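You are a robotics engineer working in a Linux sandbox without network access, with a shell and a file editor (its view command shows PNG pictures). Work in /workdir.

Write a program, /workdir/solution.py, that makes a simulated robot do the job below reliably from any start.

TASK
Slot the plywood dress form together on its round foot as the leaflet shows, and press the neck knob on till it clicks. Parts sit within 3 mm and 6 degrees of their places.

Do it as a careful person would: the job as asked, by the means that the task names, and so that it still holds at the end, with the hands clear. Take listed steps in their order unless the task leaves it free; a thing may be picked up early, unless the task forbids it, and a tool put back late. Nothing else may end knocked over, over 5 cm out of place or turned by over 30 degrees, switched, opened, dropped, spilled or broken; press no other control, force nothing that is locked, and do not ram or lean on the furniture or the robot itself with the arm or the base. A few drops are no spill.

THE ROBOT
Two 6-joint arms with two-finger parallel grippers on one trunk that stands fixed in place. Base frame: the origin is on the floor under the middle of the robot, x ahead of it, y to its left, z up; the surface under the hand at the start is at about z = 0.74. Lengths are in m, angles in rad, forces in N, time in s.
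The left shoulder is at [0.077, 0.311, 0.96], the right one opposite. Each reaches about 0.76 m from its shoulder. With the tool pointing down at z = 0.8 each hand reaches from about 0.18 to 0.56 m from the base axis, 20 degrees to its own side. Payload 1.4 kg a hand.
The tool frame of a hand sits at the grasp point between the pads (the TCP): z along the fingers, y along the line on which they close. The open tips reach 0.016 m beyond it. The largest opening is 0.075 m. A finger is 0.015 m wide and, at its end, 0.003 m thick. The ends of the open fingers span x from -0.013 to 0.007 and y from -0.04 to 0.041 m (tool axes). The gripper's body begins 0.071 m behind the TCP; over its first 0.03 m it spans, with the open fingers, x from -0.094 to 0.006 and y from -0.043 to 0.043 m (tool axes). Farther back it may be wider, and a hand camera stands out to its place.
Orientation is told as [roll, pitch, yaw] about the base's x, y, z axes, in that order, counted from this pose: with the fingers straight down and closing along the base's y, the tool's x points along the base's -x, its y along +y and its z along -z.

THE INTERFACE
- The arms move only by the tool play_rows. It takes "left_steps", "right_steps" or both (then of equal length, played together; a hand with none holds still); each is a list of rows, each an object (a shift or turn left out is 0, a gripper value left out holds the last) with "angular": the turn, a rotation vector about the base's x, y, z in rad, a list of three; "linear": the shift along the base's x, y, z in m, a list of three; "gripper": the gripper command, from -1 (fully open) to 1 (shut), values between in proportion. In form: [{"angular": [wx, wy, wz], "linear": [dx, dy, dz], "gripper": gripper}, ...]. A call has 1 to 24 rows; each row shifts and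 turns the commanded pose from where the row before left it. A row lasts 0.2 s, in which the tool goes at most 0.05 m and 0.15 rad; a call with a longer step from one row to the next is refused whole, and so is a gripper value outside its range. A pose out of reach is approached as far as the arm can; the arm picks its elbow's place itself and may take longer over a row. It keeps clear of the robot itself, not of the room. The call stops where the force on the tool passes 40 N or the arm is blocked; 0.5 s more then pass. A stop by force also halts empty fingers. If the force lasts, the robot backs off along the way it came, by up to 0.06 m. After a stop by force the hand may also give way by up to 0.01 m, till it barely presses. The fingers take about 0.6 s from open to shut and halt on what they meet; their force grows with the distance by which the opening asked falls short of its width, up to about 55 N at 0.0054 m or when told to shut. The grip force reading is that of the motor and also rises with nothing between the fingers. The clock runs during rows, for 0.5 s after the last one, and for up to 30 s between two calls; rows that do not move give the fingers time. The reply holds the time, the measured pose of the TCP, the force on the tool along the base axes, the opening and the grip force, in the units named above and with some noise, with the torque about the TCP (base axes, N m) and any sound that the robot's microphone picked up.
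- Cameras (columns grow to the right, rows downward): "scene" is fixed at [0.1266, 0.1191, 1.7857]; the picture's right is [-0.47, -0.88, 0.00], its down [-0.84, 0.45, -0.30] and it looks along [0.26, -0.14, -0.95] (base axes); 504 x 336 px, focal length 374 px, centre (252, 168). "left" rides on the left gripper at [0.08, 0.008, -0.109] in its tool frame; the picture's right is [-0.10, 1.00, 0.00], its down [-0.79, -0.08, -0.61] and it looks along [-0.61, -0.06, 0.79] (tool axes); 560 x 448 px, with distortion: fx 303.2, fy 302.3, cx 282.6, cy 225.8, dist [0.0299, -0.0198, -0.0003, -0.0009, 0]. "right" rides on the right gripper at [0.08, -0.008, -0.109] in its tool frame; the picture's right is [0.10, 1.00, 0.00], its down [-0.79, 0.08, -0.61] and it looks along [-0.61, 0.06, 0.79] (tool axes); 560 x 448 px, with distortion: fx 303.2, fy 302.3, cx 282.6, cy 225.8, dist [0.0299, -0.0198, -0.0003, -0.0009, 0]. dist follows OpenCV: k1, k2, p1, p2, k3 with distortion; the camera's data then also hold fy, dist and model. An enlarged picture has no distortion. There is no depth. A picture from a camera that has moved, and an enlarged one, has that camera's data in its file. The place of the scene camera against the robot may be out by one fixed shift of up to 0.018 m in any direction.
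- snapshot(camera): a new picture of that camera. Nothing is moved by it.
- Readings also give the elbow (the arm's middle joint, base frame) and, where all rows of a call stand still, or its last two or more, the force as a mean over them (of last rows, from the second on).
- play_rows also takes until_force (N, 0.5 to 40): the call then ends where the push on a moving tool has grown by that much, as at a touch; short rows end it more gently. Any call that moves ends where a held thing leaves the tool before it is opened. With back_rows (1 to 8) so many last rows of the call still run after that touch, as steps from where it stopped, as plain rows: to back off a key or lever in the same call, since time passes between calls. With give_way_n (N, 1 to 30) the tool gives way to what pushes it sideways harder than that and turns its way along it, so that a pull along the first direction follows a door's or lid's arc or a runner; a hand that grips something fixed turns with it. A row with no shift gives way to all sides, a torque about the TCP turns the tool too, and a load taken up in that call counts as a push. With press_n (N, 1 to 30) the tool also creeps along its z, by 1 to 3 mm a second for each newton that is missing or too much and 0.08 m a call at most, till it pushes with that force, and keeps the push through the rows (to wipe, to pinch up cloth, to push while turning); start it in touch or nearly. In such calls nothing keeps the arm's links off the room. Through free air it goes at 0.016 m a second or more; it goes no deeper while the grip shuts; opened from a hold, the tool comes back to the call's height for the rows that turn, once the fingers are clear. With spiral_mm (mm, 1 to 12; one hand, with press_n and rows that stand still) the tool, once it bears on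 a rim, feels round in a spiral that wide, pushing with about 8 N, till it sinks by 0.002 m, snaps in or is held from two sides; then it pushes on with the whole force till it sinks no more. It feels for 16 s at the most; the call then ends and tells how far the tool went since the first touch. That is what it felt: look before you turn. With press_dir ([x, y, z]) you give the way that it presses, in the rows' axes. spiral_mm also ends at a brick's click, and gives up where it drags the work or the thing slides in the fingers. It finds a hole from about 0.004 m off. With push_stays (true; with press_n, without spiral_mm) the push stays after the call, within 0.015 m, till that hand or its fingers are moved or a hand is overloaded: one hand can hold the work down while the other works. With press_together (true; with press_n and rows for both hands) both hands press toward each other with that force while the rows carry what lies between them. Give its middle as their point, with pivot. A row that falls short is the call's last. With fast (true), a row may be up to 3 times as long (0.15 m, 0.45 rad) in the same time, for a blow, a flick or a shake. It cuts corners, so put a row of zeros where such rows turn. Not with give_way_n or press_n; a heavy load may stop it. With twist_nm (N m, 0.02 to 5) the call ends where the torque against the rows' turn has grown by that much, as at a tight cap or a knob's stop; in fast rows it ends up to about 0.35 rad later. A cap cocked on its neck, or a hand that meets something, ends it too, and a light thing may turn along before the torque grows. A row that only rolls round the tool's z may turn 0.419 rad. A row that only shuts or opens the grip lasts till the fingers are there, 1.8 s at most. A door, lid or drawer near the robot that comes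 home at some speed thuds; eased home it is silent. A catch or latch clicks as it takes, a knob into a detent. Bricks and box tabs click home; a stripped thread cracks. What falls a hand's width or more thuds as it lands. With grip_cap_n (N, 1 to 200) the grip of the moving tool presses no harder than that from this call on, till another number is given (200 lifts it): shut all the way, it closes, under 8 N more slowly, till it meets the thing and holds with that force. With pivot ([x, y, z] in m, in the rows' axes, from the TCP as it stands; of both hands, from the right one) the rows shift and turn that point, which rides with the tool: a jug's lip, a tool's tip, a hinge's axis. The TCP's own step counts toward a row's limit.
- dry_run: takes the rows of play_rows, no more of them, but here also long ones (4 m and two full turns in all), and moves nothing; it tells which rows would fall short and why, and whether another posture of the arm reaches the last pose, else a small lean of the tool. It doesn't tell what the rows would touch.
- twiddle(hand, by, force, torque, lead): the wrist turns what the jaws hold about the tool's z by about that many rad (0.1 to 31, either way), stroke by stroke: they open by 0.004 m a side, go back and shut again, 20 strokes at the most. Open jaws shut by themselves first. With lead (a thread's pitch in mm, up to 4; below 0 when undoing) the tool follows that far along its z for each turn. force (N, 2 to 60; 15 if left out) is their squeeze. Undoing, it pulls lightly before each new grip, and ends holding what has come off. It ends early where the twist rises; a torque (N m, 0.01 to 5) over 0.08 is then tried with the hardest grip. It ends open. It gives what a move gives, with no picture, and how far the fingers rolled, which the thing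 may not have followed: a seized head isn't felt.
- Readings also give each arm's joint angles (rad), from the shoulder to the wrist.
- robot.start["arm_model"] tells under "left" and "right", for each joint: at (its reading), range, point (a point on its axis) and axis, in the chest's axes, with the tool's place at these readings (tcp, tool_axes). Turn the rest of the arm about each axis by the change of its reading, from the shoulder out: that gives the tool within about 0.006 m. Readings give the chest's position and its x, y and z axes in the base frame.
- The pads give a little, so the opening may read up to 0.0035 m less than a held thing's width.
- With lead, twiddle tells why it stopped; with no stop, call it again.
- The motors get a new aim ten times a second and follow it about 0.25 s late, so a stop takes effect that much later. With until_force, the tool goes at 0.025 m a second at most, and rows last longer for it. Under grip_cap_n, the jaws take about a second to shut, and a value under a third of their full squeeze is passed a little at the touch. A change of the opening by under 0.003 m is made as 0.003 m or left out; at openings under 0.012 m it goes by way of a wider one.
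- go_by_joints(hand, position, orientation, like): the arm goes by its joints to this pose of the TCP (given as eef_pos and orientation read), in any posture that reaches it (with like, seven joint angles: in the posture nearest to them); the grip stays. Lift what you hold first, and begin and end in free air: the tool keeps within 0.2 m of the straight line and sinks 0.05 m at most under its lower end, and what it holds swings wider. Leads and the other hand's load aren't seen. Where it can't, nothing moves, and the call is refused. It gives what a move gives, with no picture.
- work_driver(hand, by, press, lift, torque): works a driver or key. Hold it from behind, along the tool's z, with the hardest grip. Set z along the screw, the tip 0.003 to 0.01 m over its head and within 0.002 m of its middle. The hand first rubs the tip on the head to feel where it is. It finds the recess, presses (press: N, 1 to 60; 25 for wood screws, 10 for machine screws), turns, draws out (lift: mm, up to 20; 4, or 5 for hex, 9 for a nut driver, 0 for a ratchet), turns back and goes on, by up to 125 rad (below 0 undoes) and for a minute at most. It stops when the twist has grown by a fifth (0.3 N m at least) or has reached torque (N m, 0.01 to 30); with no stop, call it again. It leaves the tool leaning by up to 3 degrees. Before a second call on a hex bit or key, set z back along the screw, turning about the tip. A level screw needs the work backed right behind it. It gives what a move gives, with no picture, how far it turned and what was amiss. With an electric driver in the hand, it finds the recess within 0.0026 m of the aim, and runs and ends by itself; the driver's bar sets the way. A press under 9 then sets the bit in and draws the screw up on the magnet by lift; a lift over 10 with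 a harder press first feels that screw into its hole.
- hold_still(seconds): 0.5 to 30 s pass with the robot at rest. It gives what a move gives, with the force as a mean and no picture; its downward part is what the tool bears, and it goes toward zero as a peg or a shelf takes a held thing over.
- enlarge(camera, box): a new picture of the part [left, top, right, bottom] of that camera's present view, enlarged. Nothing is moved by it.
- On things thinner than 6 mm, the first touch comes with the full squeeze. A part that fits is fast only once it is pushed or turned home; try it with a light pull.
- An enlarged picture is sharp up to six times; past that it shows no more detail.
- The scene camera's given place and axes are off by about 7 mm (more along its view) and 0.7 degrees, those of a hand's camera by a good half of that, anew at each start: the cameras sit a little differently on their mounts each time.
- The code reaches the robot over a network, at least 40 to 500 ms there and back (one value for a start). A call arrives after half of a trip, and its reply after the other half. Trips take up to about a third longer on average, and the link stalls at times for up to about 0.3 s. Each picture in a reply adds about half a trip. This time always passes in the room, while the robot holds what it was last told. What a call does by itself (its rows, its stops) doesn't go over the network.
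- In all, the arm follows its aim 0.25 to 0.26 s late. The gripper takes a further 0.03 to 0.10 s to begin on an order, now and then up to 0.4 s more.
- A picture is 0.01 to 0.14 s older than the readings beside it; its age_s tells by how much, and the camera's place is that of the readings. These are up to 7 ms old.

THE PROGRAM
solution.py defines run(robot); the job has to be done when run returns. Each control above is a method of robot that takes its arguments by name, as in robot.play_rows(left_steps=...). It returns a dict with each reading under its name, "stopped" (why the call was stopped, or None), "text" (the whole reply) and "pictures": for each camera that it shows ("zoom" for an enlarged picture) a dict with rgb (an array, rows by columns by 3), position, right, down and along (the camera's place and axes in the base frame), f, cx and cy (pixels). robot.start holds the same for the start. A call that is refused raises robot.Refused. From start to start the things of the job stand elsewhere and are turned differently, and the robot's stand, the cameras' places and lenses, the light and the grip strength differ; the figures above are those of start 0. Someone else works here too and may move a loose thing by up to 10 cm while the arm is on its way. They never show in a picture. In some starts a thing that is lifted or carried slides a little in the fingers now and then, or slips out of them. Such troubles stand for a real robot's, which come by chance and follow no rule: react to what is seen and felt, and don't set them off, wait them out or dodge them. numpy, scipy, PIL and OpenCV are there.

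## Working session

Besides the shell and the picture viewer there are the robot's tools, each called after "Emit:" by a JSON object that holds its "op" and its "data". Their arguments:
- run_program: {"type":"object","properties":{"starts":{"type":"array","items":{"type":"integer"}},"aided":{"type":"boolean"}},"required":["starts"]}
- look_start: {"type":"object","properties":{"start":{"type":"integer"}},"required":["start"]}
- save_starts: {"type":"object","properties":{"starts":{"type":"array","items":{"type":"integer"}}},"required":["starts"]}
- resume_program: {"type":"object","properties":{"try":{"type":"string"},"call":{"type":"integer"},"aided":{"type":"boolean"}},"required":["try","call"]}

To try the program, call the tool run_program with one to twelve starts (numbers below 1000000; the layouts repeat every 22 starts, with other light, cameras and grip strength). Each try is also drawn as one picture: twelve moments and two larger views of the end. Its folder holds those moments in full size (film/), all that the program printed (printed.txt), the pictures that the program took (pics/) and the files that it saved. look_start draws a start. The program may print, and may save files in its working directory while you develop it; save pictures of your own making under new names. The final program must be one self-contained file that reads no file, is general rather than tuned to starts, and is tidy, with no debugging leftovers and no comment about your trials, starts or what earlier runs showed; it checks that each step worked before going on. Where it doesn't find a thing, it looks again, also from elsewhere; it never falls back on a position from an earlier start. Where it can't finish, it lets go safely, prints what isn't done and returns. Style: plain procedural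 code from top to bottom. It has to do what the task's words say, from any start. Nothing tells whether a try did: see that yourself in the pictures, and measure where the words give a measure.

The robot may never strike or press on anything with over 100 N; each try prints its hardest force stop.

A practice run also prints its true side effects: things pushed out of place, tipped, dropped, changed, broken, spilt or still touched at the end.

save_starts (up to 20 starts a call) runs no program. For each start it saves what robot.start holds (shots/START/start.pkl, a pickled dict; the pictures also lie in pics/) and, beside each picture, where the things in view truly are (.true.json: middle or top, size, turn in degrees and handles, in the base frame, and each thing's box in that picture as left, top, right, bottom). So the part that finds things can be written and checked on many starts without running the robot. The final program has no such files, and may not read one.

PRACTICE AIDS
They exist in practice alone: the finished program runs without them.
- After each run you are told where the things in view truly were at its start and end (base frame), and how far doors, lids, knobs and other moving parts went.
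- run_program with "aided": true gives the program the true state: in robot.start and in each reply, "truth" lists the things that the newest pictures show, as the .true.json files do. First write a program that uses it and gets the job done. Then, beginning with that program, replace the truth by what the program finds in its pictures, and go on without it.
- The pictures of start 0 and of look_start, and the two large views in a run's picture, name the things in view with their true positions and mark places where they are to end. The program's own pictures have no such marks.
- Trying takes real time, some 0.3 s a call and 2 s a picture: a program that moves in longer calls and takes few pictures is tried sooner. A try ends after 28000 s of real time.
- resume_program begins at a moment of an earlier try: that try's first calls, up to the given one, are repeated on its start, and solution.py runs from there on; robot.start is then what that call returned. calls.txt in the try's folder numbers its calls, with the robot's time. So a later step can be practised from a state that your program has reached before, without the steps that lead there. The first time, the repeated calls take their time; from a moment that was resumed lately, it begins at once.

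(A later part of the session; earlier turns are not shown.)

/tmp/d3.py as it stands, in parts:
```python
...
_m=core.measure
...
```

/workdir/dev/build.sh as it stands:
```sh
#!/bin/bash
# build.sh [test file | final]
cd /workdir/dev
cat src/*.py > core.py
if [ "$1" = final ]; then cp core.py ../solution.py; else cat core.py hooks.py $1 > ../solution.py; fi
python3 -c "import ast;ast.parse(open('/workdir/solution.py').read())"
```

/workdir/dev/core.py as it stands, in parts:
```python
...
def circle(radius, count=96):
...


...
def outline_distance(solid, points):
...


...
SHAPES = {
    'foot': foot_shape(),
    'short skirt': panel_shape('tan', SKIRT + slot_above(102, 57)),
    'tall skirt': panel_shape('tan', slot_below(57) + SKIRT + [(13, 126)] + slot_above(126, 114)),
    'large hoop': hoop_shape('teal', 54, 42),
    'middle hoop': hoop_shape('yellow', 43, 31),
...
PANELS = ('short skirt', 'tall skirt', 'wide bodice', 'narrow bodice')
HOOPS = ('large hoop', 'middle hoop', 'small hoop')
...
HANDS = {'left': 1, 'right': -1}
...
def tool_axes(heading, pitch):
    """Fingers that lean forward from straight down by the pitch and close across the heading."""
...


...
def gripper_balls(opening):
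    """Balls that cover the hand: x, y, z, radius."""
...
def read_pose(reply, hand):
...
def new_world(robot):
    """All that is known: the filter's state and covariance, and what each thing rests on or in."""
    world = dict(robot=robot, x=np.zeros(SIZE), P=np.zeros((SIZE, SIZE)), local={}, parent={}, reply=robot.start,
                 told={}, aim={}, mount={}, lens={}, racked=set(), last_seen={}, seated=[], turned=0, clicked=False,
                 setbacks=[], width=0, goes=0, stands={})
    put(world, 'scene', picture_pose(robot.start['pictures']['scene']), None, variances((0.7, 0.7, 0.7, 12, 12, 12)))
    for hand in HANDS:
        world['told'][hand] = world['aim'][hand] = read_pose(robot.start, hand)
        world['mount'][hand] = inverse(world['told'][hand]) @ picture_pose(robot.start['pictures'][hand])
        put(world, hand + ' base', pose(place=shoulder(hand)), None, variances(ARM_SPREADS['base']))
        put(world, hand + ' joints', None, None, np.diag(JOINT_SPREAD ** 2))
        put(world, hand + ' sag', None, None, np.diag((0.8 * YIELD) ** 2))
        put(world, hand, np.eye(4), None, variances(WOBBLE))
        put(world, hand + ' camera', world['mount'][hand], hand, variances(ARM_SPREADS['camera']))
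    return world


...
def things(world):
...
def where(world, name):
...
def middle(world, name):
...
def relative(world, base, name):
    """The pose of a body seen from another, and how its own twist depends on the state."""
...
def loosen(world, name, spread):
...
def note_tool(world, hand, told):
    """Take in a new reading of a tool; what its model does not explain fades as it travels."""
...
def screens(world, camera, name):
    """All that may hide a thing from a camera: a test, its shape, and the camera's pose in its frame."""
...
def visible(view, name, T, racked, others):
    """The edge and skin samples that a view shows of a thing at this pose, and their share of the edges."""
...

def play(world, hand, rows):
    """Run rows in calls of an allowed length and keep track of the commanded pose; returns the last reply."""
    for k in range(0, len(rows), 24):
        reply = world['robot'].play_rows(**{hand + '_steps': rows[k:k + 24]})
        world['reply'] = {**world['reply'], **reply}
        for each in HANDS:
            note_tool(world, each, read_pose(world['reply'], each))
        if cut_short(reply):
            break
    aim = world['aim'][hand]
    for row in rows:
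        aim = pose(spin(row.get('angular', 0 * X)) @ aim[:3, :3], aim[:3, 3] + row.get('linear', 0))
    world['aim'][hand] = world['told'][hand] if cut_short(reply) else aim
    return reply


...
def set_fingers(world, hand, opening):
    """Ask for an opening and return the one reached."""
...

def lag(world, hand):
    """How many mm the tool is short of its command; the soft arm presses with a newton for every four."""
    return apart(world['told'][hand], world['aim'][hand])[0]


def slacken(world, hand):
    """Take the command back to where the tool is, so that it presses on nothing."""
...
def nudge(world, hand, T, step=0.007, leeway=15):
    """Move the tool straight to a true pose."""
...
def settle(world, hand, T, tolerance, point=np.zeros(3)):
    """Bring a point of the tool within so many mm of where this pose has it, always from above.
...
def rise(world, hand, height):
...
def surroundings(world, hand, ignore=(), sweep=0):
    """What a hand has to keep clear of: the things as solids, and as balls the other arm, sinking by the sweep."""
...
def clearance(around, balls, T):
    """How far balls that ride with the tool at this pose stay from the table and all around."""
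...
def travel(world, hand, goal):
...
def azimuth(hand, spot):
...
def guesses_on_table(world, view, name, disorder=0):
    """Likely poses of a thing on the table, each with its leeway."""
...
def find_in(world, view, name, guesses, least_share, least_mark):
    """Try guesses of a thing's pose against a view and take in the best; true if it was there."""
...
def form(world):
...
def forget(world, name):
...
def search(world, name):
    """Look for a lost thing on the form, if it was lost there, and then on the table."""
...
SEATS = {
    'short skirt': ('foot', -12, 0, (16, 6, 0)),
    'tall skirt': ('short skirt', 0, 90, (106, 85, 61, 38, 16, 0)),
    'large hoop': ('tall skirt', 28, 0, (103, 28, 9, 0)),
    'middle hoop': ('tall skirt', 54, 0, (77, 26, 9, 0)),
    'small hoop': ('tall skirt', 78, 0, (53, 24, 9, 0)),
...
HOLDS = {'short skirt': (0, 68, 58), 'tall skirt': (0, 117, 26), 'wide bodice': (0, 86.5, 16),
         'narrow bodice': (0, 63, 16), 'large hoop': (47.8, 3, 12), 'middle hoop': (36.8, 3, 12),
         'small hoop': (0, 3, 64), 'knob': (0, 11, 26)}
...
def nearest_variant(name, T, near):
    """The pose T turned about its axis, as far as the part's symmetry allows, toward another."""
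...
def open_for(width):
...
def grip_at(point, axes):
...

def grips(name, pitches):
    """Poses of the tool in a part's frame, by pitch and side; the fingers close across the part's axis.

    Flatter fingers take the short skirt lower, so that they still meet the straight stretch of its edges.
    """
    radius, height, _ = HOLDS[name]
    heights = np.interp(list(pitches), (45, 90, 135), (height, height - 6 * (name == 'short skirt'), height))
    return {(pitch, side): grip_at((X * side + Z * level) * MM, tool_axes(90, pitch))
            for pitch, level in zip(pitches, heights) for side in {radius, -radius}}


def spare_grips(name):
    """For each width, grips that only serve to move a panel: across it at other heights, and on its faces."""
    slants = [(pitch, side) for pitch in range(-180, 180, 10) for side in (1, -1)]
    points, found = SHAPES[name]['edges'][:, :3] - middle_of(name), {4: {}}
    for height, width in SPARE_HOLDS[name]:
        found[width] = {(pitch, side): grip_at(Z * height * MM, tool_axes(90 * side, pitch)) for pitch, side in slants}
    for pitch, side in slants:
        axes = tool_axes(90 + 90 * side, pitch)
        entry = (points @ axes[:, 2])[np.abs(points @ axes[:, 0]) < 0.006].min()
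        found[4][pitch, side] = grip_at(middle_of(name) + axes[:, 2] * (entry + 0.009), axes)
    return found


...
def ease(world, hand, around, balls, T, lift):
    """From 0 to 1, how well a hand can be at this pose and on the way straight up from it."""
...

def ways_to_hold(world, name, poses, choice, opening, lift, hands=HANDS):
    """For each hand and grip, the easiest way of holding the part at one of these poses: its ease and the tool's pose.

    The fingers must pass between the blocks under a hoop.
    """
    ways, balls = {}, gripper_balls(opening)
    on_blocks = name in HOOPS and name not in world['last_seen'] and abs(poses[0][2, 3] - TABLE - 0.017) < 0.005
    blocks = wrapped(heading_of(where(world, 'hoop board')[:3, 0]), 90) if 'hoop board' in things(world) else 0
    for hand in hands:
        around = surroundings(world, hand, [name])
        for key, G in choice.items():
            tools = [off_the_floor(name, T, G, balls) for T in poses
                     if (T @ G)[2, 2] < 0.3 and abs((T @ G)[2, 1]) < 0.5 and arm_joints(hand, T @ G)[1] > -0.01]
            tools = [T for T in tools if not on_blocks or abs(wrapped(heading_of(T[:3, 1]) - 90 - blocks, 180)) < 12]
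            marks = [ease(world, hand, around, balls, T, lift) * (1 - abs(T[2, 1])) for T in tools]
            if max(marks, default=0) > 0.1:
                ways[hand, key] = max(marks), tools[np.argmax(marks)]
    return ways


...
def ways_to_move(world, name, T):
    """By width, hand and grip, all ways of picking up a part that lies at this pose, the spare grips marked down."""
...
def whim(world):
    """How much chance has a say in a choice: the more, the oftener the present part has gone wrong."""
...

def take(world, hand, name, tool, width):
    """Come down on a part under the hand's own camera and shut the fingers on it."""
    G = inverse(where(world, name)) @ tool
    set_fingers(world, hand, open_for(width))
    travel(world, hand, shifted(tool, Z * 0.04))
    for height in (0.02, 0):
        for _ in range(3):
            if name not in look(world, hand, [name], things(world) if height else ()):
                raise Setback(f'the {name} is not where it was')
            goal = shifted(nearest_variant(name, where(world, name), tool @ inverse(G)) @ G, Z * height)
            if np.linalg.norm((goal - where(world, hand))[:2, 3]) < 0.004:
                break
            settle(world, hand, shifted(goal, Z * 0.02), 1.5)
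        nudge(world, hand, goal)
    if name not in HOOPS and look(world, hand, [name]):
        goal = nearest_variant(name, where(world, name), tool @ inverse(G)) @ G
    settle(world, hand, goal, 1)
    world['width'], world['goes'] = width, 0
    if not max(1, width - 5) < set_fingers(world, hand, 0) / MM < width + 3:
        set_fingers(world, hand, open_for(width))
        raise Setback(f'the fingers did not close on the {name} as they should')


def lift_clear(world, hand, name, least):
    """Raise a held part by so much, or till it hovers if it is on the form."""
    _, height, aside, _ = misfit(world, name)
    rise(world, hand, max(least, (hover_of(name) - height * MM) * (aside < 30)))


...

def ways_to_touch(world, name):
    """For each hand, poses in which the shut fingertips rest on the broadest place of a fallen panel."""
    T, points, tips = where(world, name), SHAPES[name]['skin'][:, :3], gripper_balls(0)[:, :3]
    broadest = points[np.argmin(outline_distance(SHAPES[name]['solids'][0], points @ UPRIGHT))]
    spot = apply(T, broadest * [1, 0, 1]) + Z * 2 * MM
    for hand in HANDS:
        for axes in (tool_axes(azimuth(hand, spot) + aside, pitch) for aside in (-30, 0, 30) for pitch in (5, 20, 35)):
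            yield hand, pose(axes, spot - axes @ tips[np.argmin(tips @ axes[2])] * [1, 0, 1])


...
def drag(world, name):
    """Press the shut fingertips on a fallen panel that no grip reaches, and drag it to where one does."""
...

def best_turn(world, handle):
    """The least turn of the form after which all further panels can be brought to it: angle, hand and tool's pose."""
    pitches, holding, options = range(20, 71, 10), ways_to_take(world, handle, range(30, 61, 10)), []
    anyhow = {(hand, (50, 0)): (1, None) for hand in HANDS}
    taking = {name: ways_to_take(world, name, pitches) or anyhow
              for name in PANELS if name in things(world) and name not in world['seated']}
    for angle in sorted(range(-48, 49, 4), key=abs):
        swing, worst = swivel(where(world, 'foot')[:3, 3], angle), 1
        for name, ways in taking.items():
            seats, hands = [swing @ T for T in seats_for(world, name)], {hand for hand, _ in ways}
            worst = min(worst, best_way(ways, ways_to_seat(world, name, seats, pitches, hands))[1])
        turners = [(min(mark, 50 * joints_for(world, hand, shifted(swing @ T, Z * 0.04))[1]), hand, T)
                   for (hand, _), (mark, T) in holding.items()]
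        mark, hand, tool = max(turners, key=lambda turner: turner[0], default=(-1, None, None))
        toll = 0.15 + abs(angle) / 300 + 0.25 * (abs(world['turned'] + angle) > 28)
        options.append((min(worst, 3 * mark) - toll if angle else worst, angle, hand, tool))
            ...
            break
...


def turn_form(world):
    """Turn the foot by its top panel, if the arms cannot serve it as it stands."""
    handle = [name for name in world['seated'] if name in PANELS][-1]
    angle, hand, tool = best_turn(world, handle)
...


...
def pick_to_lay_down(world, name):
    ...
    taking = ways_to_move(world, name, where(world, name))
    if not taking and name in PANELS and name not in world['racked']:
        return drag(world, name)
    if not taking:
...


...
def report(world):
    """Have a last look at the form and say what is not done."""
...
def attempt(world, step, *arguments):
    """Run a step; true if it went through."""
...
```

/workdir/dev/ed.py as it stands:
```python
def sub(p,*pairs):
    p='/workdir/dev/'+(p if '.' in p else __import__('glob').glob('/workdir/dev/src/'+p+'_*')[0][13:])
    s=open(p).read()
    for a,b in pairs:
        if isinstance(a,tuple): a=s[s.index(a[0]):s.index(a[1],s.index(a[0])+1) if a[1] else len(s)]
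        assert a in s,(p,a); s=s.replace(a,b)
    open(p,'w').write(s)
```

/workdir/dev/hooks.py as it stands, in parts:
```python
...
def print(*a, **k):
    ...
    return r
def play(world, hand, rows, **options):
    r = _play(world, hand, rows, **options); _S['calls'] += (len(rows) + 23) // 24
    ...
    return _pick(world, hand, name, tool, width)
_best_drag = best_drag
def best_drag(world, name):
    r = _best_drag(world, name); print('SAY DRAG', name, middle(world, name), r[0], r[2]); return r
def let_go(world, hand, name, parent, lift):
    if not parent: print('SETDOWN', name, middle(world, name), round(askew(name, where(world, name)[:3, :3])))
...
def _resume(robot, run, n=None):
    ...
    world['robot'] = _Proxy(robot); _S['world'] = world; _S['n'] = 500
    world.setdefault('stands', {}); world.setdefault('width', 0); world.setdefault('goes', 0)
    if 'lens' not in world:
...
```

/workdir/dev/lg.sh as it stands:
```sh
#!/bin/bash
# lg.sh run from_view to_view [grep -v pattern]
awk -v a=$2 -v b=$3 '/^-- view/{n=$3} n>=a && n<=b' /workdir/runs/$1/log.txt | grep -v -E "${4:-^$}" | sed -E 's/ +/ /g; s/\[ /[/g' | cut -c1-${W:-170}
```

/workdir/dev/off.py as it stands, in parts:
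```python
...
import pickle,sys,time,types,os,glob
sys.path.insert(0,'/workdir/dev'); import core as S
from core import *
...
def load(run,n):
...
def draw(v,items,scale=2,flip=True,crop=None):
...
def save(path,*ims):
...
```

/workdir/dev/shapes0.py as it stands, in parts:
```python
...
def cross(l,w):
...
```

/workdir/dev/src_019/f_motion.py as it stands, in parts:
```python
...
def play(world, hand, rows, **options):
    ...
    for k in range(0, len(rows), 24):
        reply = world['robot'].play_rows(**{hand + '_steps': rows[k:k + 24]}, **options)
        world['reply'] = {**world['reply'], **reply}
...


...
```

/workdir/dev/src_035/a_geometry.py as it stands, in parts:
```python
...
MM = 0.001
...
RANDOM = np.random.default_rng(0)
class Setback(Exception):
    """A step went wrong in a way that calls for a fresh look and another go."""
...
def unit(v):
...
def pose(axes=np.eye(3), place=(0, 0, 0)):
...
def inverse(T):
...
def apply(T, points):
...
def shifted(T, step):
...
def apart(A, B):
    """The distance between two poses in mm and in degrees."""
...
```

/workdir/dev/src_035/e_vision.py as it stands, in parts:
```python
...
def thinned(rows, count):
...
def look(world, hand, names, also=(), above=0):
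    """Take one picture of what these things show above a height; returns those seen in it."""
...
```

```bash
cd /workdir/dev; cp -r src src_036; cat > /tmp/e1.py <<'EOF'
import sys; sys.path.insert(0,'/workdir/dev')
from ed import sub
sub('d', ("setbacks=[], width=0, goes=0, stands={})", "setbacks=[], misses=[], width=0, goes=0, stands={})"))
sub('f', ("def play(world, hand, rows):", "def play(world, hand, rows, **options):"),
    ("play_rows(**{hand + '_steps': rows[k:k + 24]})", "play_rows(**{hand + '_steps': rows[k:k + 24]}, **options)"),
    ("def lag(world, hand):", '''def shut_gently(world, hand):
    """Shut the fingers with growing force and return the opening reached."""
    for force in (4, 8, 12, 200):
        play(world, hand, [{'gripper': 1}] + [{}] * 4, grip_cap_n=force)
    return world['reply'][hand + '_opening']


def lag(world, hand):'''))
sub('h', (('def grips(name, pitches):', 'def spare_grips'), '''def grips(name, pitches):
    """Poses of the tool in a part's frame, by pitch and side; the fingers close across the part's axis."""
    radius, height, _ = HOLDS[name]
    return {(pitch, side): grip_at(np.array([side, 0, height]) * MM, tool_axes(90, pitch))
            for pitch in pitches for side in {radius, -radius}}


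'''),
    ("def ways_to_hold(", '''def trust(world, hand, name, tool):
    """From 0 to 1: halved for each time that a grip like this one has missed the part."""
    offsets = [apart(tool, T) for *who, T in world['misses'] if who == [hand, name]]
    return 0.5 ** sum(distance < 35 and angle < 14 for distance, angle in offsets)


def ways_to_hold('''),
    ("            marks = [ease(world, hand, around, balls, T, lift) * (1 - abs(T[2, 1])) for T in tools]\n",
     "            marks = [ease(world, hand, around, balls, T, lift) * (1 - abs(T[2, 1])) * trust(world, hand, name, T)\n                     for T in tools]\n"))
sub('i', (("def take(world", "def lift_clear"), '''def approach(world, hand, name, tool, width):
    """Come down on a part under the hand's own camera, till it is between the open fingers."""
    G = inverse(where(world, name)) @ tool
    set_fingers(world, hand, open_for(width))
    travel(world, hand, shifted(tool, Z * 0.04))
    for height in (0.02, 0):
        for _ in range(3):
            if name not in look(world, hand, [name], things(world) if height else ()):
                raise Setback(f'the {name} is not where it was')
            goal = shifted(nearest_variant(name, where(world, name), tool @ inverse(G)) @ G, Z * height)
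            if np.linalg.norm((goal - where(world, hand))[:2, 3]) < 0.004:
                break
            settle(world, hand, shifted(goal, Z * 0.02), 1.5)
        nudge(world, hand, goal)
    if name not in HOOPS and look(world, hand, [name]):
        goal = nearest_variant(name, where(world, name), tool @ inverse(G)) @ G
    settle(world, hand, goal, 1)


def has_fallen(world, name):
    return name in PANELS and name not in world['racked'] and name not in world['seated']


def take(world, hand, name, tool, width):
    """Shut the fingers on a part.

    Only their corners meet a fallen panel; shut gently, they slide along its slanted edges into the next notch.
    """
    world['misses'].append((hand, name, tool))
    approach(world, hand, name, tool, width)
    world['width'], world['goes'], gently = width, 0, has_fallen(world, name)
    opening = (shut_gently(world, hand) if gently else set_fingers(world, hand, 0)) / MM
    if not max(1, min(width - 5, width * (0.55 if gently else 1))) < opening < width + 3:
        set_fingers(world, hand, open_for(width))
        raise Setback(f'the fingers did not close on the {name} as they should')
    if gently:
        loosen(world, name, (2, 2, 3, 7, 7, 2))
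        look(world, hand, [name])
    world['misses'].pop()


'''),
    (("def ways_to_touch(", "def best_turn("), '''def ways_to_push(world, name, shift):
    """For each hand, poses in which the shut fingertips stand just behind a panel that is to be shifted so."""
    points, tips = apply(where(world, name), SHAPES[name]['edges'][:, :3]), gripper_balls(0)[:, :3]
    in_line = points[np.abs((points - middle(world, name)) @ np.cross(Z, unit(shift))) < 0.008]
    spot = in_line[np.argmin(in_line @ (unit(shift) + Z))] - 0.015 * unit(shift)
    for hand in HANDS:
        for aside, pitch in product((-30, 0, 30), (5, 20, 35)):
            axes = tool_axes(azimuth(hand, spot) + aside, pitch)
            yield hand, pose(axes, spot - axes @ (tips[np.argmin(tips @ axes[2])] * [1, 0, 1]))


def best_push(world, name):
    """The hand, its pose and the shift by which a fallen panel is best pushed to where a grip reaches it."""
    T, balls, options = where(world, name), gripper_balls(0), []
    outline = np.c_[thinned(SHAPES[name]['edges'], 60)[:, :3], np.zeros(60)]
    around = {hand: surroundings(world, hand, [name]) for hand in HANDS}
    for shift in np.c_[np.r_[circle(0.04, 12), circle(0.08, 12)], np.zeros(24)]:
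        stages, ways = np.linspace(0 * shift, shift, 5), list(ways_to_push(world, name, shift))
        marks = [trust(world, hand, name, tool)
                 * min(ease(world, hand, around[hand], balls, shifted(tool, 1.2 * stage), 0.04) for stage in stages)
                 for hand, tool in ways]
        hand, tool = ways[np.argmax(marks)]
        if max(marks) > 0.2 and shift[0] < 0.03:
            room = min(clearance(around[hand], outline, shifted(T, stage + Z * 0.004)) for stage in stages[1:])
            gain = max((mark for mark, _ in ways_to_move(world, name, shifted(T, shift)).values()), default=-0.5)
            mark = gain + max(marks) / 3 - 4 * shift[0] + 300 * min(room, 0) + whim(world) * RANDOM.random()
            options.append((mark, hand, tool, shift))
    if not options:
        raise Setback(f'there is no way to take the {name}')
    return max(options, key=lambda option: option[0])[1:]


def push(world, name):
    """Push a fallen panel that no grip reaches to where one does."""
    hand, tool, shift = best_push(world, name)
    start = middle(world, name)
    world['misses'].append((hand, name, tool))
    travel(world, hand, shifted(tool, Z * 0.04))
    look(world, hand, [name], things(world))
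    tool = shifted(tool, middle(world, name) - start)
    set_fingers(world, hand, 0)
    nudge(world, hand, tool)
    settle(world, hand, tool, 1.5)
    nudge(world, hand, shifted(tool, shift + 0.01 * unit(shift)), 0.005, 25)
    slacken(world, hand)
    rise(world, hand, 0.05)
    world['local'][name] = shifted(where(world, name), shift)
    forget(world, name)


'''),
    ("""Turn the foot by its top panel, if""", """Turn the foot by the taller skirt panel in it, if"""),
    ("handle = [name for name in world['seated'] if name in PANELS][-1]", "handle = world['seated'][:2][-1]"))
sub('j', ("""    if not taking and name in PANELS and name not in world['racked']:
        return drag(world, name)""", """    if not taking and has_fallen(world, name):
        return push(world, name)"""))
sub('hooks.py', (("_best_drag = best_drag", "def let_go("), '''_best_push = best_push
def best_push(world, name):
    r = _best_push(world, name); print('SAY PUSH', name, middle(world, name), r[0], r[2]); return r
'''), ("world.setdefault('stands', {});", "world.setdefault('stands', {}); world.setdefault('misses', []);"))
EOF
python3 /tmp/e1.py; head -30 src/a_geometry.py; cat off.py; grep -n "^def look" -A22 src/e_vision.py; grep -n "^def observe" -A32 src/e_vision.py
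```

```text
"""Slot the plywood dress form together on its foot and press the neck knob on.

Every part is known by its outline. One Kalman filter holds the poses of the parts together with the
errors of both arms and cameras; each picture is matched against the outlines and fed into it.
One hand carries a part while the camera of the other watches the joint.
Poses are 4 x 4 matrices in metres; outlines, spreads and angles are written in mm and degrees.
"""
from itertools import islice

import cv2
import numpy as np
from scipy.spatial import ConvexHull
from scipy.spatial.transform import Rotation

MM = 0.001
X, Y, Z = np.eye(3)
RANDOM = np.random.default_rng(0)


class Setback(Exception):
    """A step went wrong in a way that calls for a fresh look and another go."""


# ---------------------------------------------------------------- geometry

def unit(v):
    return v / np.maximum(np.linalg.norm(v, axis=-1, keepdims=True), 1e-12)


def spin(vector):
# offline helpers
import pickle,sys,time,types,os,glob
sys.path.insert(0,'/workdir/dev'); import core as S
from core import *
np.set_printoptions(precision=2, suppress=True, linewidth=200)
def load(run,n):
    w,pic,src=pickle.load(open(f'/workdir/runs/{run}/w{n:03d}.pkl','rb'))
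    v=make_view(pic,src+' camera'*(src in HANDS),w['lens'][src]['white'] if 'lens' in w else w['white'].get(src,0))
    return w,v
def draw(v,items,scale=2,flip=True,crop=None):
    im=cv2.resize(v['rgb'],None,fx=scale,fy=scale,interpolation=cv2.INTER_CUBIC)
    for pts,col in items:
        for u,vv in (project(v,pts)+0.5)*scale-0.5: cv2.circle(im,(int(u*16),int(vv*16)),12,col,-1,cv2.LINE_AA,4)
    if crop is not None:
        c=(project(v,crop)*scale); a=np.maximum(c.min(0).astype(int)-30,0); b=c.max(0).astype(int)+30
        im=im[a[1]:b[1],a[0]:b[0]]
    return im[::-1,::-1] if flip else im
def save(path,*ims):
    h=max(i.shape[0] for i in ims)
    cv2.imwrite(path,np.hstack([np.pad(i,((0,h-i.shape[0]),(0,0),(0,0))) for i in ims])[:,:,::-1])
def edge_score(v,name,T,racked,others,sel=None):
    """mean closeness of model edges to picture edges after a pose fit"""
    E=visible(v,name,T,racked,others)[0]
    if len(E)<20: return 0,T
    cov=about(np.eye(4),middle_of(name),(2,2,2,3,3,3))
    seen,_,sup=fit_edges(v,E,T,np.zeros(6),cov)
    P=apply(seen,E[:,:3]); fin=max(0.8,0.22*MM*v['f']/P[:,2].mean())
    off,sure=edge_offsets(v,project(v,P),edge_normals(seen,E)[0],fin)
    return np.mean(sure*np.exp(-0.5*(off/fin/0.7)**2)),seen
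def refit(name,make,p,steps,cases,rounds=3):
    p=dict(p)
    def sc(q,upd=False):
        SHAPES[name]=make(**q); r=[edge_score(c[0],name,*c[1:]) for c in cases]
        if upd:
            for c,x in zip(cases,r): c[1]=x[1]
        return np.mean([x[0] for x in r])
    best=sc(p,True); print('start',best)
    for it in range(rounds):
        for k,s in steps.items():
            s=s/2**it
            for d in (s,-s):
                moved=False
                while True:
                    q={**p,k:p[k]+d}; x=sc(q)
                    if x<=best: break
                    p,best,moved=q,x,True
                if moved: break
        best=sc(p,True); print(round(best,3),{k:round(x,2) for k,x in p.items()})
    return p
62:def look_up(image, pixels, *layer):
63-    pixels = np.clip(np.round(pixels).astype(int), 0, (image.shape[-1] - 1, image.shape[-2] - 1))
64-    return image[(*layer, pixels[..., 1], pixels[..., 0])]
65-
66-
67-def edge_normals(T, edges, shifts=0):
68-    """The unit normals of edge samples in the picture, and the nearest of the twelve directions."""
69-    points, tangents = apply(T, edges[:, :3]) + shifts, edges[:, 3:6] @ T[:3, :3].T
70-    along = tangents[:, :2] * points[..., 2:] - points[..., :2] * tangents[:, 2:]
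71-    normals = unit(along[..., ::-1] * [-1, 1])
72-    return normals, np.round(heading_of(normals.T).T / 15).astype(int) % 12
73-
74-
75-def nearness(view, points, directions, blur):
76-    """For rows of edge points, from 0 to 1, how near they lie to edges of the picture that run their way."""
77-    near = 1 / (1 + (look_up(view['distances'], project(view, points), directions) / blur) ** 2)
78-    return np.where(in_picture(view, points, 0), near, 0.15).mean(-1)
79-
80-
81-def behind_slab(solid, points, eye, margin):
82-    points = points @ solid['axes']
83-    rays = eye @ solid['axes'] - points + 1e-9
84-    a, b = (solid['low'] - margin - points) / rays, (solid['high'] + margin - points) / rays
--
292:def look(world, hand, names, also=(), above=0):
293-    """Take one picture of what these things show above a height; returns those seen in it."""
294-    points = np.concatenate([apply(where(world, name), thinned(SHAPES[name]['edges'], 40)[:, :3]) for name in names])
295-    points[:, 2] = np.maximum(points[:, 2], above)
296-    D = relative(world, hand + ' camera', names[0])[1]
297-    border = 0.009 + 2.5 * np.sqrt(np.trace((D @ world['P'] @ D.T)[3:, 3:]) / 3)
298-    view = take_view(world, hand, np.concatenate([star(point, border) for point in points]))
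299-    seen = {name for name in names if observe(world, view, name, (0.7, 3, 9))}
300-    return seen | {name for name in also if name in things(world) and name not in names and observe(world, view, name)}
301-
302-
249:def observe(world, view, name, doubts=(0.7, 3)):
250-    """Measure a known thing in a view, searching ever wider, and take it in; true if it was seen."""
251-    camera, Q, matches = view['camera'], unrest(world, name), []
252-    (T, D), others = relative(world, camera, name), screens(world, camera, name)
253-    for doubt in doubts:
254-        match = measure(view, name, T, D @ (world['P'] + doubt ** 2 * Q) @ D.T, name in world['racked'], others)
255-        if match['support'] > 0.62 and all(elsewhere(view, name, match, nearer) for nearer in matches):
256-            matches.append(match)
257-        if match['support'] > 0.84 or not match['share']:
258-            break
259-    return any(take_in(world, camera, name, match) for match in sorted(matches, key=lambda match: -match['support']))
260-
261-
262-def calibrate_camera(world, hand, picture):
263-    """Find where the camera sits on its hand from the outline of the open fingers."""
264-    view, edges = make_view(picture, hand + ' camera', 0), finger_edges(WIDEST)
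265-    T, D = relative(world, view['camera'], hand)
266-    covariance = D @ world['P'] @ D.T
267-    seen, noise, support = fit_edges(view, edges, T, best_twist(view, edges, T, 2 * covariance), covariance)
268-    if support > 0.6:
269-        absorb(world, view['camera'], hand, seen, noise)
270-    return support > 0.6
271-
272-
273-def star(spot, radius):
274-    return spot + radius * np.r_[np.eye(3), -np.eye(3)]
275-
276-
277-def take_view(world, source, points):
278-    """A picture from the scene camera or a hand's, enlarged so that these points fill it."""
279-    lens, camera = world['lens'][source], source + ' camera' * (source in HANDS)
280-    size = lens['size']
281-    pixels = np.clip(project(lens, apply(inverse(where(world, camera)), points)), 0, size)
```

```bash
cd /workdir/runs; ../dev/lg.sh 036_start80033 246 264 'play|saw|MISS' | cut -c1-200 | head -50; FLIP=0 COLS=4 SC=0.6 python3 ../dev/mont.py /tmp/m.png 036_start80033/v25[2-9].jpg
```

```text
-- view 246 left f=1241 call 1016 t=1664
SAY DROP knob [370.27 367.66 1002.49]
setback: the knob slipped out of the fingers
-- view 247 left f=549 call 1028 t=1675
-- view 248 right f=559 call 1035 t=1683
-- view 249 left f=524 call 1041 t=1689
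-- view 250 left f=1369 call 1042 t=1692
 no knob [(0.45, 0.87, 0.93), (0.45, 0.99, 1.0), (0.41, 0.88, 0.92), (0.22, 0.61, 0.95), (0.34, 1.0, 1.0), (0.17, 0.82, 0.95), (0.14, 0.74, 1.0), (0.35, 0.88, 1.0), (0.34
-- view 251 left f=1357 call 1043 t=1693
 no knob [(0.48, 0.8, 1.0), (0.15, 0.09, 0.37), (0.0, 0.0, 0.0), (0.34, 0.75, 1.0), (0.12, 0.07, 0.23), (0.0, 0.0, 0.0), (0.0, 0.0, 0.0), (0.0, 0.0, 0.0), (0.5, 0.68, 1.0
-- view 252 left f=1354 call 1044 t=1696
 FOUND knob [(0.27, 0.27, 1.0), (0.28, 0.68, 0.51), (0.6, 0.71, 1.0), (0.38, 0.65, 1.0), (0.38, 0.61, 1.0), (0.14, 0.76, 0.82), (0.84, 0.88, 0.87), (0.39, 0.64, 1.0), (0.
PLAN knob left width 26 grip pitch 90 heading -16 tool tilt 52 part tilt 139
-- view 253 left f=850 call 1050 t=1703
setback: the knob is not where it was
-- view 254 left f=549 call 1058 t=1708
-- view 255 right f=560 call 1065 t=1716
-- view 256 left f=1361 call 1071 t=1723
PLAN knob left width 26 grip pitch 95 heading -16 tool tilt 49 part tilt 142
-- view 257 left f=944 call 1077 t=1732
setback: the knob is not where it was
-- view 258 left f=553 call 1083 t=1737
-- view 259 right f=556 call 1090 t=1745
-- view 260 left f=1362 call 1096 t=1752
PLAN knob left width 26 grip pitch 115 heading -11 tool tilt 29 part tilt 142
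-- view 261 left f=1279 call 1102 t=1761
-- view 262 left f=1296 call 1104 t=1763
setback: the knob is not where it was
-- view 263 left f=552 call 1112 t=1769
-- view 264 right f=555 call 1120 t=1777
```

View /tmp/m.png

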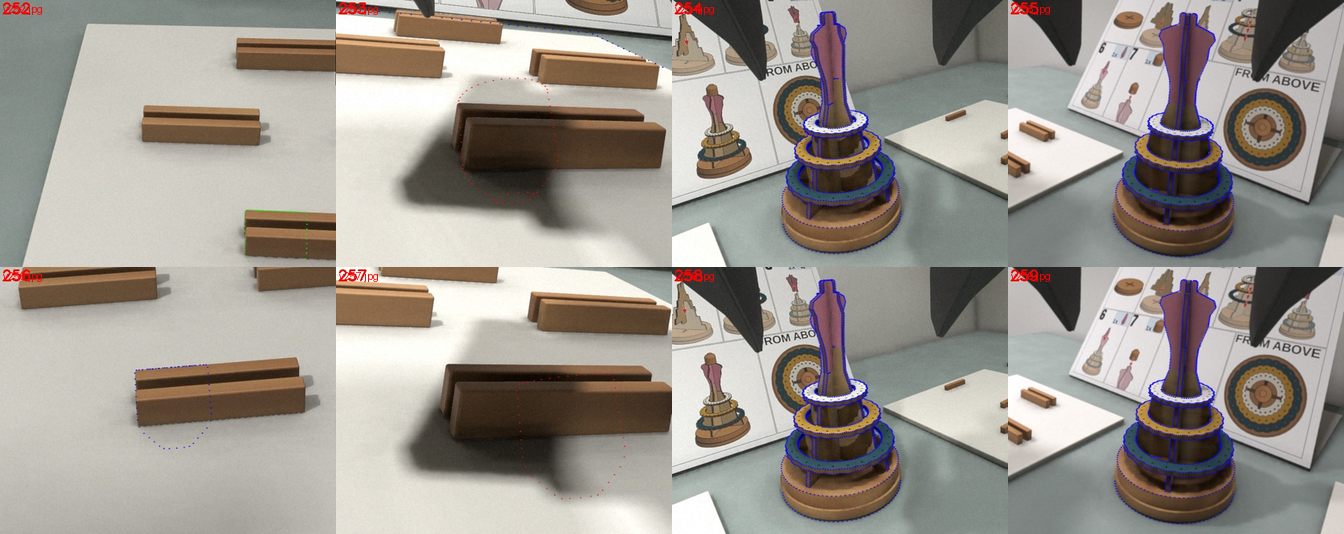

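```bash
cd /workdir/dev; cat > /tmp/e2.py <<'EOF'
import sys; sys.path.insert(0,'/workdir/dev')
from ed import sub
sub('a', ("from itertools import islice", "from itertools import islice, product"))
sub('g', ("np.mgrid[0.26:0.71:step", "np.mgrid[0.22:0.71:step"),
    ("""screens(world, view['camera'], name))]
    return best_places""", """screens(world, view['camera'], name))]
        for board, stands in world['stands'].items():
            for solid in stands:
                grid = grid[outline_distance(solid, apply(inverse(where(world, board)), grid)) > 0.004]
    return best_places"""))
sub('j', ("""        if name not in look(world, hand, [name], form(world)):
            forget""", """        if name not in look(world, hand, [name], form(world)) or whim(world) > 0.25:
            forget"""))
EOF
python3 /tmp/e2.py; ./build.sh t10.py; cat > /tmp/o.py <<'EOF'
from off import *
for n in (250,251,252):
    w,v=load('036_start80033',n); w['misses']=[]
    g=guesses_on_table(w,v,'knob'); print(n,len(g),find_in(w,v,'knob',g[:12],0.75,0.8))
for run,n in (('036_start80029',56),):
    w,v=load(run,n); w['misses']=[]
    print(w['seated'],things(w))
EOF
PYTHONPATH=$PYTHONPATH:/workdir/dev python3 /tmp/o.py; grep -n -E 'DRAG|DROP' ../runs/036_start800{15,29,33}/printed.txt | cut -c1-150; grep -n -E 'turned|DROP' ../runs/036_start80031/printed.txt
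```

```text
250 58 True
251 52 False
252 30 False
['short skirt'] ['foot', 'short skirt', 'large hoop', 'middle hoop', 'small hoop', 'wide bodice', 'narrow bodice', 'knob', 'panel board', 'hoop board']
../runs/036_start80015/printed.txt:3:[v18 c65] SAY DROP short skirt [460.07 288.57 820.25]
../runs/036_start80015/printed.txt:9:[v45 c238] SAY DRAG short skirt [0.52 0.28 0.76] left [-0.04  0.08  0.  ]
../runs/036_start80015/printed.txt:10:[v47 c252] SAY DRAG short skirt [0.52 0.29 0.76] left [-0.09  0.    0.  ]
../runs/036_start80015/printed.txt:14:[v192 c669] SAY DROP narrow bodice [ 536.79  186.05 1010.88]
../runs/036_start80029/printed.txt:3:[v35 c129] SAY DROP tall skirt [639.42 383.11 906.15]
../runs/036_start80029/printed.txt:5:[v56 c197] SAY DRAG tall skirt [0.6  0.47 0.76] left [-0.04  0.02  0.  ]
../runs/036_start80029/printed.txt:6:[v59 c214] SAY DRAG tall skirt [0.6  0.47 0.76] left [-0.04  0.08  0.  ]
../runs/036_start80029/printed.txt:7:[v61 c230] SAY DRAG tall skirt [0.59 0.48 0.76] left [-0.08  0.04  0.  ]
../runs/036_start80029/printed.txt:8:[v63 c245] SAY DRAG tall skirt [0.59 0.49 0.76] left [-0.09  0.    0.  ]
../runs/036_start80029/printed.txt:9:[v65 c260] SAY DRAG tall skirt [0.58 0.49 0.76] left [-0.09  0.    0.  ]
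../runs/036_start80029/printed.txt:10:[v67 c276] SAY DRAG tall skirt [0.58 0.49 0.76] left [-0.09  0.    0.  ]
../runs/036_start80029/printed.txt:11:[v102 c379] SAY DROP large hoop [463.18 151.27 921.58]
../runs/036_start80029/printed.txt:15:[v158 c582] SAY DROP wide bodice [501.69 235.87 960.9 ]
../runs/036_start80033/printed.txt:3:[v73 c201] SAY DROP large hoop [598.02 -25.26 930.28]
../runs/036_start80033/printed.txt:5:[v100 c299] SAY DROP middle hoop [ 530.31 -158.19  940.49]
../runs/036_start80033/printed.txt:7:[v163 c493] SAY DROP narrow bodice [ 560.8   152.92 1024.86]
../runs/036_start80033/printed.txt:10:[v170 c536] SAY DRAG narrow bodice [0.6  0.14 0.74] left [-0.09  0.    0.  ]
../runs/036_start80033/printed.txt:12:[v176 c575] SAY DRAG narrow bodice [0.58 0.14 0.74] left [-0.09  0.    0.  ]
../runs/036_start80033/printed.txt:24:[v246 c1019] SAY DROP knob [ 370.27  367.66 1002.49]
3:[v33 c106] SAY turned 12
4:[v37 c120] SAY DROP tall skirt [609.13 203.75 947.42]
9:[v100 c353] SAY DROP middle hoop [481.23  53.17 908.41]
11:[v161 c549] SAY DROP narrow bodice [ 555.93  219.44 1020.07]
13:[v168 c591] SAY turned 20
```

```bash
cd /workdir/dev; cat > /tmp/o.py <<'EOF'
from off import *
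w,v=load('036_start80033',250); w['misses']=[]
ms=[]; _m=S.measure
def m(*a):
    r=_m(*a); ms.append((round(r['support'],2),round(r['colour'],2),round(r['share'],2))); return r
S.measure=m
g=guesses_on_table(w,v,'knob'); print(find_in(w,v,'knob',g[:12],0.75,0.8),middle(w,'knob'),ms)
T=relative(w,v['camera'],'knob')[0]
items=[(apply(T,visible(v,'knob',T,False,screens(w,v['camera'],'knob'))[0][:,:3]),(0,255,0))]
B=relative(w,v['camera'],'panel board')[0]
for name in PANELS: pass
s=w['stands']['panel board'][0]
idx=np.argwhere(np.abs(s['field'])<0.0003)[::3]; P=np.c_[idx[:,::-1]*s['cell']+s['corner'],np.zeros(len(idx))]
items.append((apply(B,P),(255,0,0)))
save('/tmp/m.png',draw(v,items,1.5))
EOF
PYTHONPATH=$PYTHONPATH:/workdir/dev python3 /tmp/o.py
```

```text
True [0.26 0.44 0.75] [(np.float64(0.41), np.float32(0.86), np.float64(0.99)), (np.float64(0.41), np.float32(0.87), np.float64(0.93)), (np.float64(0.98), np.float32(0.95), np.float64(0.94)), (np.float64(0.39), np.float32(0.98), np.float64(1.0)), (np.float64(0.43), np.float32(0.88), np.float64(0.9)), (np.float64(0.38), np.float32(0.99), np.float64(1.0)), (np.float64(0.44), np.float32(0.77), np.float64(0.86)), (np.float64(0.16), np.float32(0.9), np.float64(1.0)), (np.float64(0.44), np.float32(0.99), np.float64(1.0)), (np.float64(0.43), np.float32(0.99), np.float64(1.0)), (np.float64(0.32), np.float32(0.86), np.float64(1.0)), (np.float64(0.61), np.float32(0.92), np.float64(0.95))]
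```

View /tmp/m.png

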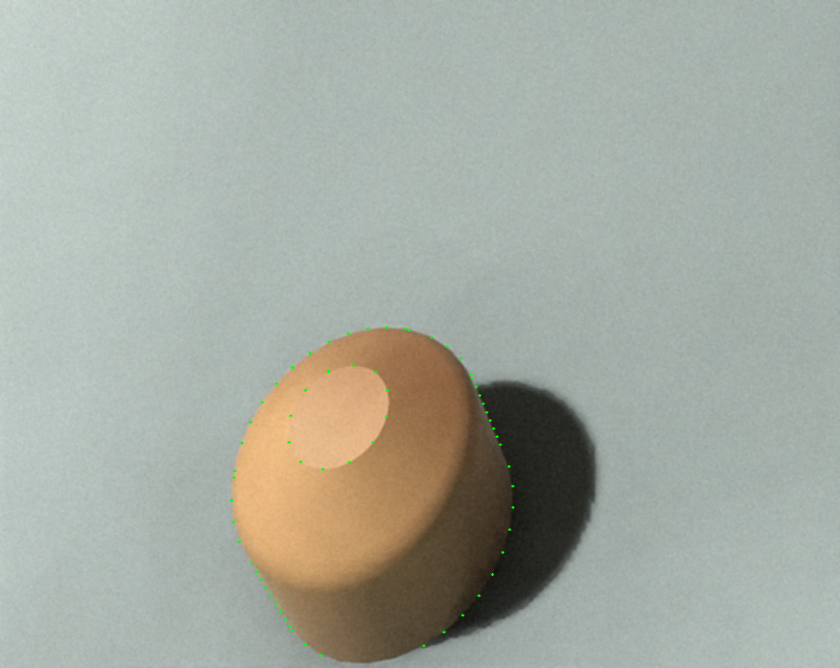

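```bash
cd /workdir/dev; cat > t14.py <<'EOF'

import re as _re
_AT = {80024: ('036_start80024', 43, 1), 80029: ('036_start80029', 56, 2), 80015: ('036_start80015', 45, 1), 80033: ('036_start80033', 170, 7), 80031: ('036_start80031', 165, 8)}
def _test(robot):
    run_, n, upto = _AT[int(_re.search(r'start(\d+)', _os.getcwd()).group(1))]
    world = _resume(robot, run_, n); world['setbacks'] = world['setbacks'][-1:]
    for h in HANDS: note_tool(world, h, read_pose(robot.start, h))
    for _ in range(30):
        name = next((name for name in SEATS if name not in world['seated']), 'knob')
        if world['clicked'] or len(world['setbacks']) > 7 or len(world['seated']) >= upto and upto < 8:
            break
        if not attempt(world, advance, name):
            attempt(world, recover, name)
    print('SAY seated', world['seated'])
    if upto == 8: report(world)
EOF
./build.sh t14.py; cd ../runs; grep -E -- '-- view (56) ' 036_start80029/log.txt; grep -E -- '-- view (45) ' 036_start80015/log.txt; grep -E -- '-- view (170) ' 036_start80033/log.txt;  grep -E -- '-- view (165) ' 036_start80031/log.txt
```

```text
-- view 56 left f=473 call 195 t=686
-- view 45 left f=1115 call 236 t=433
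-- view 170 left f=377 call 533 t=1087
-- view 165 left f=959 call 578 t=1647
```

Emit:
{"op": "resume_program", "data": {"try": "036_start80024", "call": 140}}

```text
start 80024: the program ran to its end; ended at 323 s after 45 calls; force stops 0; side effects: none; picture: runs/039_start80024/film.png
truly, at the start (base frame, m): weighted round foot middle [0.531, 0.041, 0.751], turned -117.0 degrees; short skirt panel middle [0.469, 0.301, 0.799], turned -100.0 degrees; tall skirt panel middle [0.622, 0.273, 0.811], turned -100.0 degrees; wide bodice panel middle [0.557, 0.336, 0.792], turned -100.0 degrees; narrow bodice panel middle [0.539, 0.236, 0.78], turned -100.0 degrees; large hoop middle [0.605, -0.212, 0.758], turned -89.0 degrees; middle hoop middle [0.466, -0.266, 0.758], turned -89.0 degrees; small hoop middle [0.494, -0.139, 0.758], turned -89.0 degrees; neck knob middle [0.362, -0.289, 0.753], turned -15.0 degrees; dress panel board middle [0.528, 0.29, 0.75], turned -100.0 degrees; cardboard base middle [0.622, -0.46, 0.745], turned 95.0 degrees
truly, at the end (base frame, m): weighted round foot middle [0.531, 0.041, 0.751], turned -117.0 degrees; short skirt panel middle [0.531, 0.042, 0.801], turned 63.0 degrees; tall skirt panel middle [0.622, 0.273, 0.811], turned -100.0 degrees; wide bodice panel middle [0.557, 0.336, 0.792], turned -100.0 degrees; narrow bodice panel middle [0.539, 0.236, 0.78], turned -100.0 degrees; large hoop middle [0.605, -0.212, 0.758], turned -89.0 degrees; middle hoop middle [0.466, -0.266, 0.758], turned -89.0 degrees; small hoop middle [0.494, -0.139, 0.758], turned -89.0 degrees; neck knob middle [0.346, 0.02, 0.753], turned -122.0 degrees; dress hoop board middle [0.535, -0.203, 0.748], turned -89.0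 degrees; dress panel board middle [0.528, 0.29, 0.75], turned -100.0 degrees; dress form leaflet middle [0.809, 0.071, 0.873], turned -92.0 degrees; cardboard base middle [0.622, -0.46, 0.745], turned 95.0 degrees
[v516 c45] SAY seated ['short skirt']
views 516 calls 45 real 140 sim 322.2
```

Emit:
{"op": "resume_program", "data": {"try": "036_start80029", "call": 195}}

```text
start 80029: the program ran to its end; ended at 3014 s after 782 calls; force stops 0; side effects: none; picture: runs/040_start80029/film.png
truly, at the start (base frame, m): weighted round foot middle [0.468, 0.153, 0.751], turned -106.0 degrees; short skirt panel middle [0.485, 0.387, 0.799], turned -91.0 degrees; tall skirt panel middle [0.64, 0.383, 0.811], turned -91.0 degrees; wide bodice panel middle [0.566, 0.435, 0.792], turned -91.0 degrees; narrow bodice panel middle [0.564, 0.333, 0.78], turned -91.0 degrees; large hoop middle [0.61, -0.115, 0.758], turned -90.0 degrees; middle hoop middle [0.47, -0.167, 0.758], turned -90.0 degrees; small hoop middle [0.5, -0.04, 0.758], turned -90.0 degrees; neck knob middle [0.408, -0.055, 0.761], turned 2.0 degrees; cardboard base middle [0.618, -0.344, 0.745], turned 103.0 degrees; dress panel board middle [0.545, 0.385, 0.75], turned -91.0 degrees; dress hoop board middle [0.54, -0.105, 0.748], turned -90.0 degrees
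truly, at the end (base frame, m): weighted round foot middle [0.47, 0.152, 0.751], turned -88.0 degrees; short skirt panel middle [0.47, 0.152, 0.801], turned -88.0 degrees; tall skirt panel middle [0.604, 0.471, 0.757], turned -158.0 degrees; wide bodice panel middle [0.567, 0.487, 0.77], turned -90.0 degrees; narrow bodice panel middle [0.564, 0.333, 0.78], turned -91.0 degrees; large hoop middle [0.61, -0.115, 0.758], turned -90.0 degrees; middle hoop middle [0.47, -0.167, 0.758], turned -90.0 degrees; dress hoop board middle [0.54, -0.105, 0.748], turned -90.0 degrees; dress panel board middle [0.545, 0.385, 0.75], turned -91.0 degrees
[v501 c6] SAY PUSH tall skirt [0.6  0.47 0.76] left [ 0.02 -0.03  0.  ]
[v503 c23] SAY PUSH tall skirt [0.6  0.46 0.76] left [0.   0.08 0.  ]
[v540 c121] setback: the tall skirt cannot be found
[v578 c227] setback: the tall skirt cannot be found
[v616 c335] setback: the tall skirt cannot be found
[v654 c441] setback: the tall skirt cannot be found
[v692 c553] setback: the tall skirt cannot be found
[v730 c659] setback: the tall skirt cannot be found
[v768 c767] setback: the tall skirt cannot be found
[v770 c782] SAY seated ['short skirt']
views 770 calls 782 real 2604 sim 3013.4
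```

Emit:
{"op": "resume_program", "data": {"try": "036_start80033", "call": 533}}

```text
start 80033: the program ran to its end; ended at 1544 s after 371 calls; force stops 0; side effects: none; picture: runs/041_start80033/film.png
truly, at the start (base frame, m): weighted round foot middle [0.586, 0.057, 0.751], turned 4.0 degrees; short skirt panel middle [0.446, 0.296, 0.799], turned -90.0 degrees; tall skirt panel middle [0.601, 0.295, 0.811], turned -90.0 degrees; wide bodice panel middle [0.526, 0.345, 0.792], turned -90.0 degrees; narrow bodice panel middle [0.525, 0.244, 0.78], turned -90.0 degrees; large hoop middle [0.61, -0.215, 0.758], turned -90.0 degrees; middle hoop middle [0.47, -0.267, 0.758], turned -90.0 degrees; small hoop middle [0.5, -0.14, 0.758], turned -90.0 degrees; neck knob middle [0.386, -0.134, 0.757], turned 8.0 degrees; cardboard base middle [0.562, -0.449, 0.745], turned 102.0 degrees; dress panel board middle [0.506, 0.295, 0.75], turned -90.0 degrees; dress hoop board middle [0.54, -0.205, 0.748], turned -90.0 degrees
truly, at the end (base frame, m): weighted round foot middle [0.592, 0.049, 0.751], turned 33.0 degrees; short skirt panel middle [0.592, 0.049, 0.801], turned -57.0 degrees; tall skirt panel middle [0.592, 0.049, 0.813], turned -147.0 degrees; wide bodice panel middle [0.592, 0.048, 0.896], turned -58.0 degrees; narrow bodice panel middle [0.595, 0.05, 0.908], turned -148.0 degrees; large hoop middle [0.592, 0.047, 0.78], turned 6.0 degrees; middle hoop middle [0.591, 0.049, 0.806], turned -15.0 degrees; small hoop middle [0.591, 0.049, 0.83], turned -100.0 degrees; neck knob middle [0.386, -0.135, 0.757], turned 8.0 degrees; dress form leaflet middle [0.798, 0.15, 0.873], turned -93.0 degrees; dress hoop board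 middle [0.54, -0.205, 0.748], turned -90.0 degrees; dress panel board middle [0.505, 0.296, 0.75], turned -90.0 degrees
[v500 c3] SAY PUSH narrow bodice [0.6  0.14 0.74] left [-0.08  0.    0.  ]
[v505 c34] setback: the fingers did not close on the narrow bodice as they should
[v512 c76] SAY turned 44
[v515 c89] setback: the fingers did not close on the narrow bodice as they should
[v523 c136] setback: the fingers did not close on the narrow bodice as they should
[v530 c180] SAY stopped in row 2 (left hand): the held thing left the tool; the commanded pose is now the measured one []
[v530 c182] setback: the fingers did not close on the narrow bodice as they should
[v534 c211] SAY PUSH narrow bodice [0.59 0.15 0.74] left [-0.08  0.    0.  ]
[v540 c250] setback: the fingers did not close on the narrow bodice as they should
[v551 c314] SETDOWN narrow bodice [0.39 0.06 0.74] 0
[v573 c371] SAY seated ['short skirt', 'tall skirt', 'large hoop', 'middle hoop', 'small hoop', 'wide bodice', 'narrow bodice']
views 573 calls 371 real 862 sim 1543.5
```

Emit:
{"op": "resume_program", "data": {"try": "036_start80031", "call": 578}}

```text
start 80031: the program ran to its end; ended at 1629 s after 202 calls; force stops 0; side effects: none; picture: runs/042_start80031/film.png
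truly, at the start (base frame, m): weighted round foot middle [0.522, 0.036, 0.751], turned -94.0 degrees; short skirt panel middle [0.471, 0.279, 0.799], turned -91.0 degrees; tall skirt panel middle [0.626, 0.277, 0.811], turned -91.0 degrees; wide bodice panel middle [0.552, 0.328, 0.792], turned -91.0 degrees; narrow bodice panel middle [0.55, 0.226, 0.78], turned -91.0 degrees; large hoop middle [0.61, -0.215, 0.758], turned -90.0 degrees; middle hoop middle [0.47, -0.267, 0.758], turned -90.0 degrees; small hoop middle [0.5, -0.14, 0.758], turned -90.0 degrees; neck knob middle [0.52, -0.081, 0.761], turned -90.0 degrees; cardboard base middle [0.566, -0.46, 0.745], turned 90.0 degrees; dress hoop board middle [0.54, -0.205, 0.748], turned -90.0 degrees; dress panel board middle [0.531, 0.278, 0.75], turned -91.0 degrees
truly, at the end (base frame, m): weighted round foot middle [0.523, 0.033, 0.751], turned -78.0 degrees; short skirt panel middle [0.523, 0.033, 0.801], turned -78.0 degrees; tall skirt panel middle [0.524, 0.033, 0.813], turned 12.0 degrees; wide bodice panel middle [0.523, 0.033, 0.896], turned -78.0 degrees; narrow bodice panel middle [0.52, 0.032, 0.908], turned 12.0 degrees; large hoop middle [0.524, 0.034, 0.78], turned -60.0 degrees; middle hoop middle [0.524, 0.033, 0.806], turned -160.0 degrees; small hoop middle [0.524, 0.034, 0.83], turned -29.0 degrees; neck knob middle [0.523, 0.033, 0.941], turned -79.0 degrees; dress panel board middle [0.531, 0.278, 0.75], turned -91.0 degrees; dress hoop board middle [0.54, -0.205, 0.748], turned -90.0 degrees
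[v504 c19] SAY turned 20
[v510 c45] SETDOWN narrow bodice [0.35 0.1  0.74] 2
[v553 c177] SAY seated ['short skirt', 'tall skirt', 'large hoop', 'middle hoop', 'small hoop', 'wide bodice', 'narrow bodice', 'knob']
[v557 c202] done: the knob has clicked
views 557 calls 202 real 864 sim 1628.3
```

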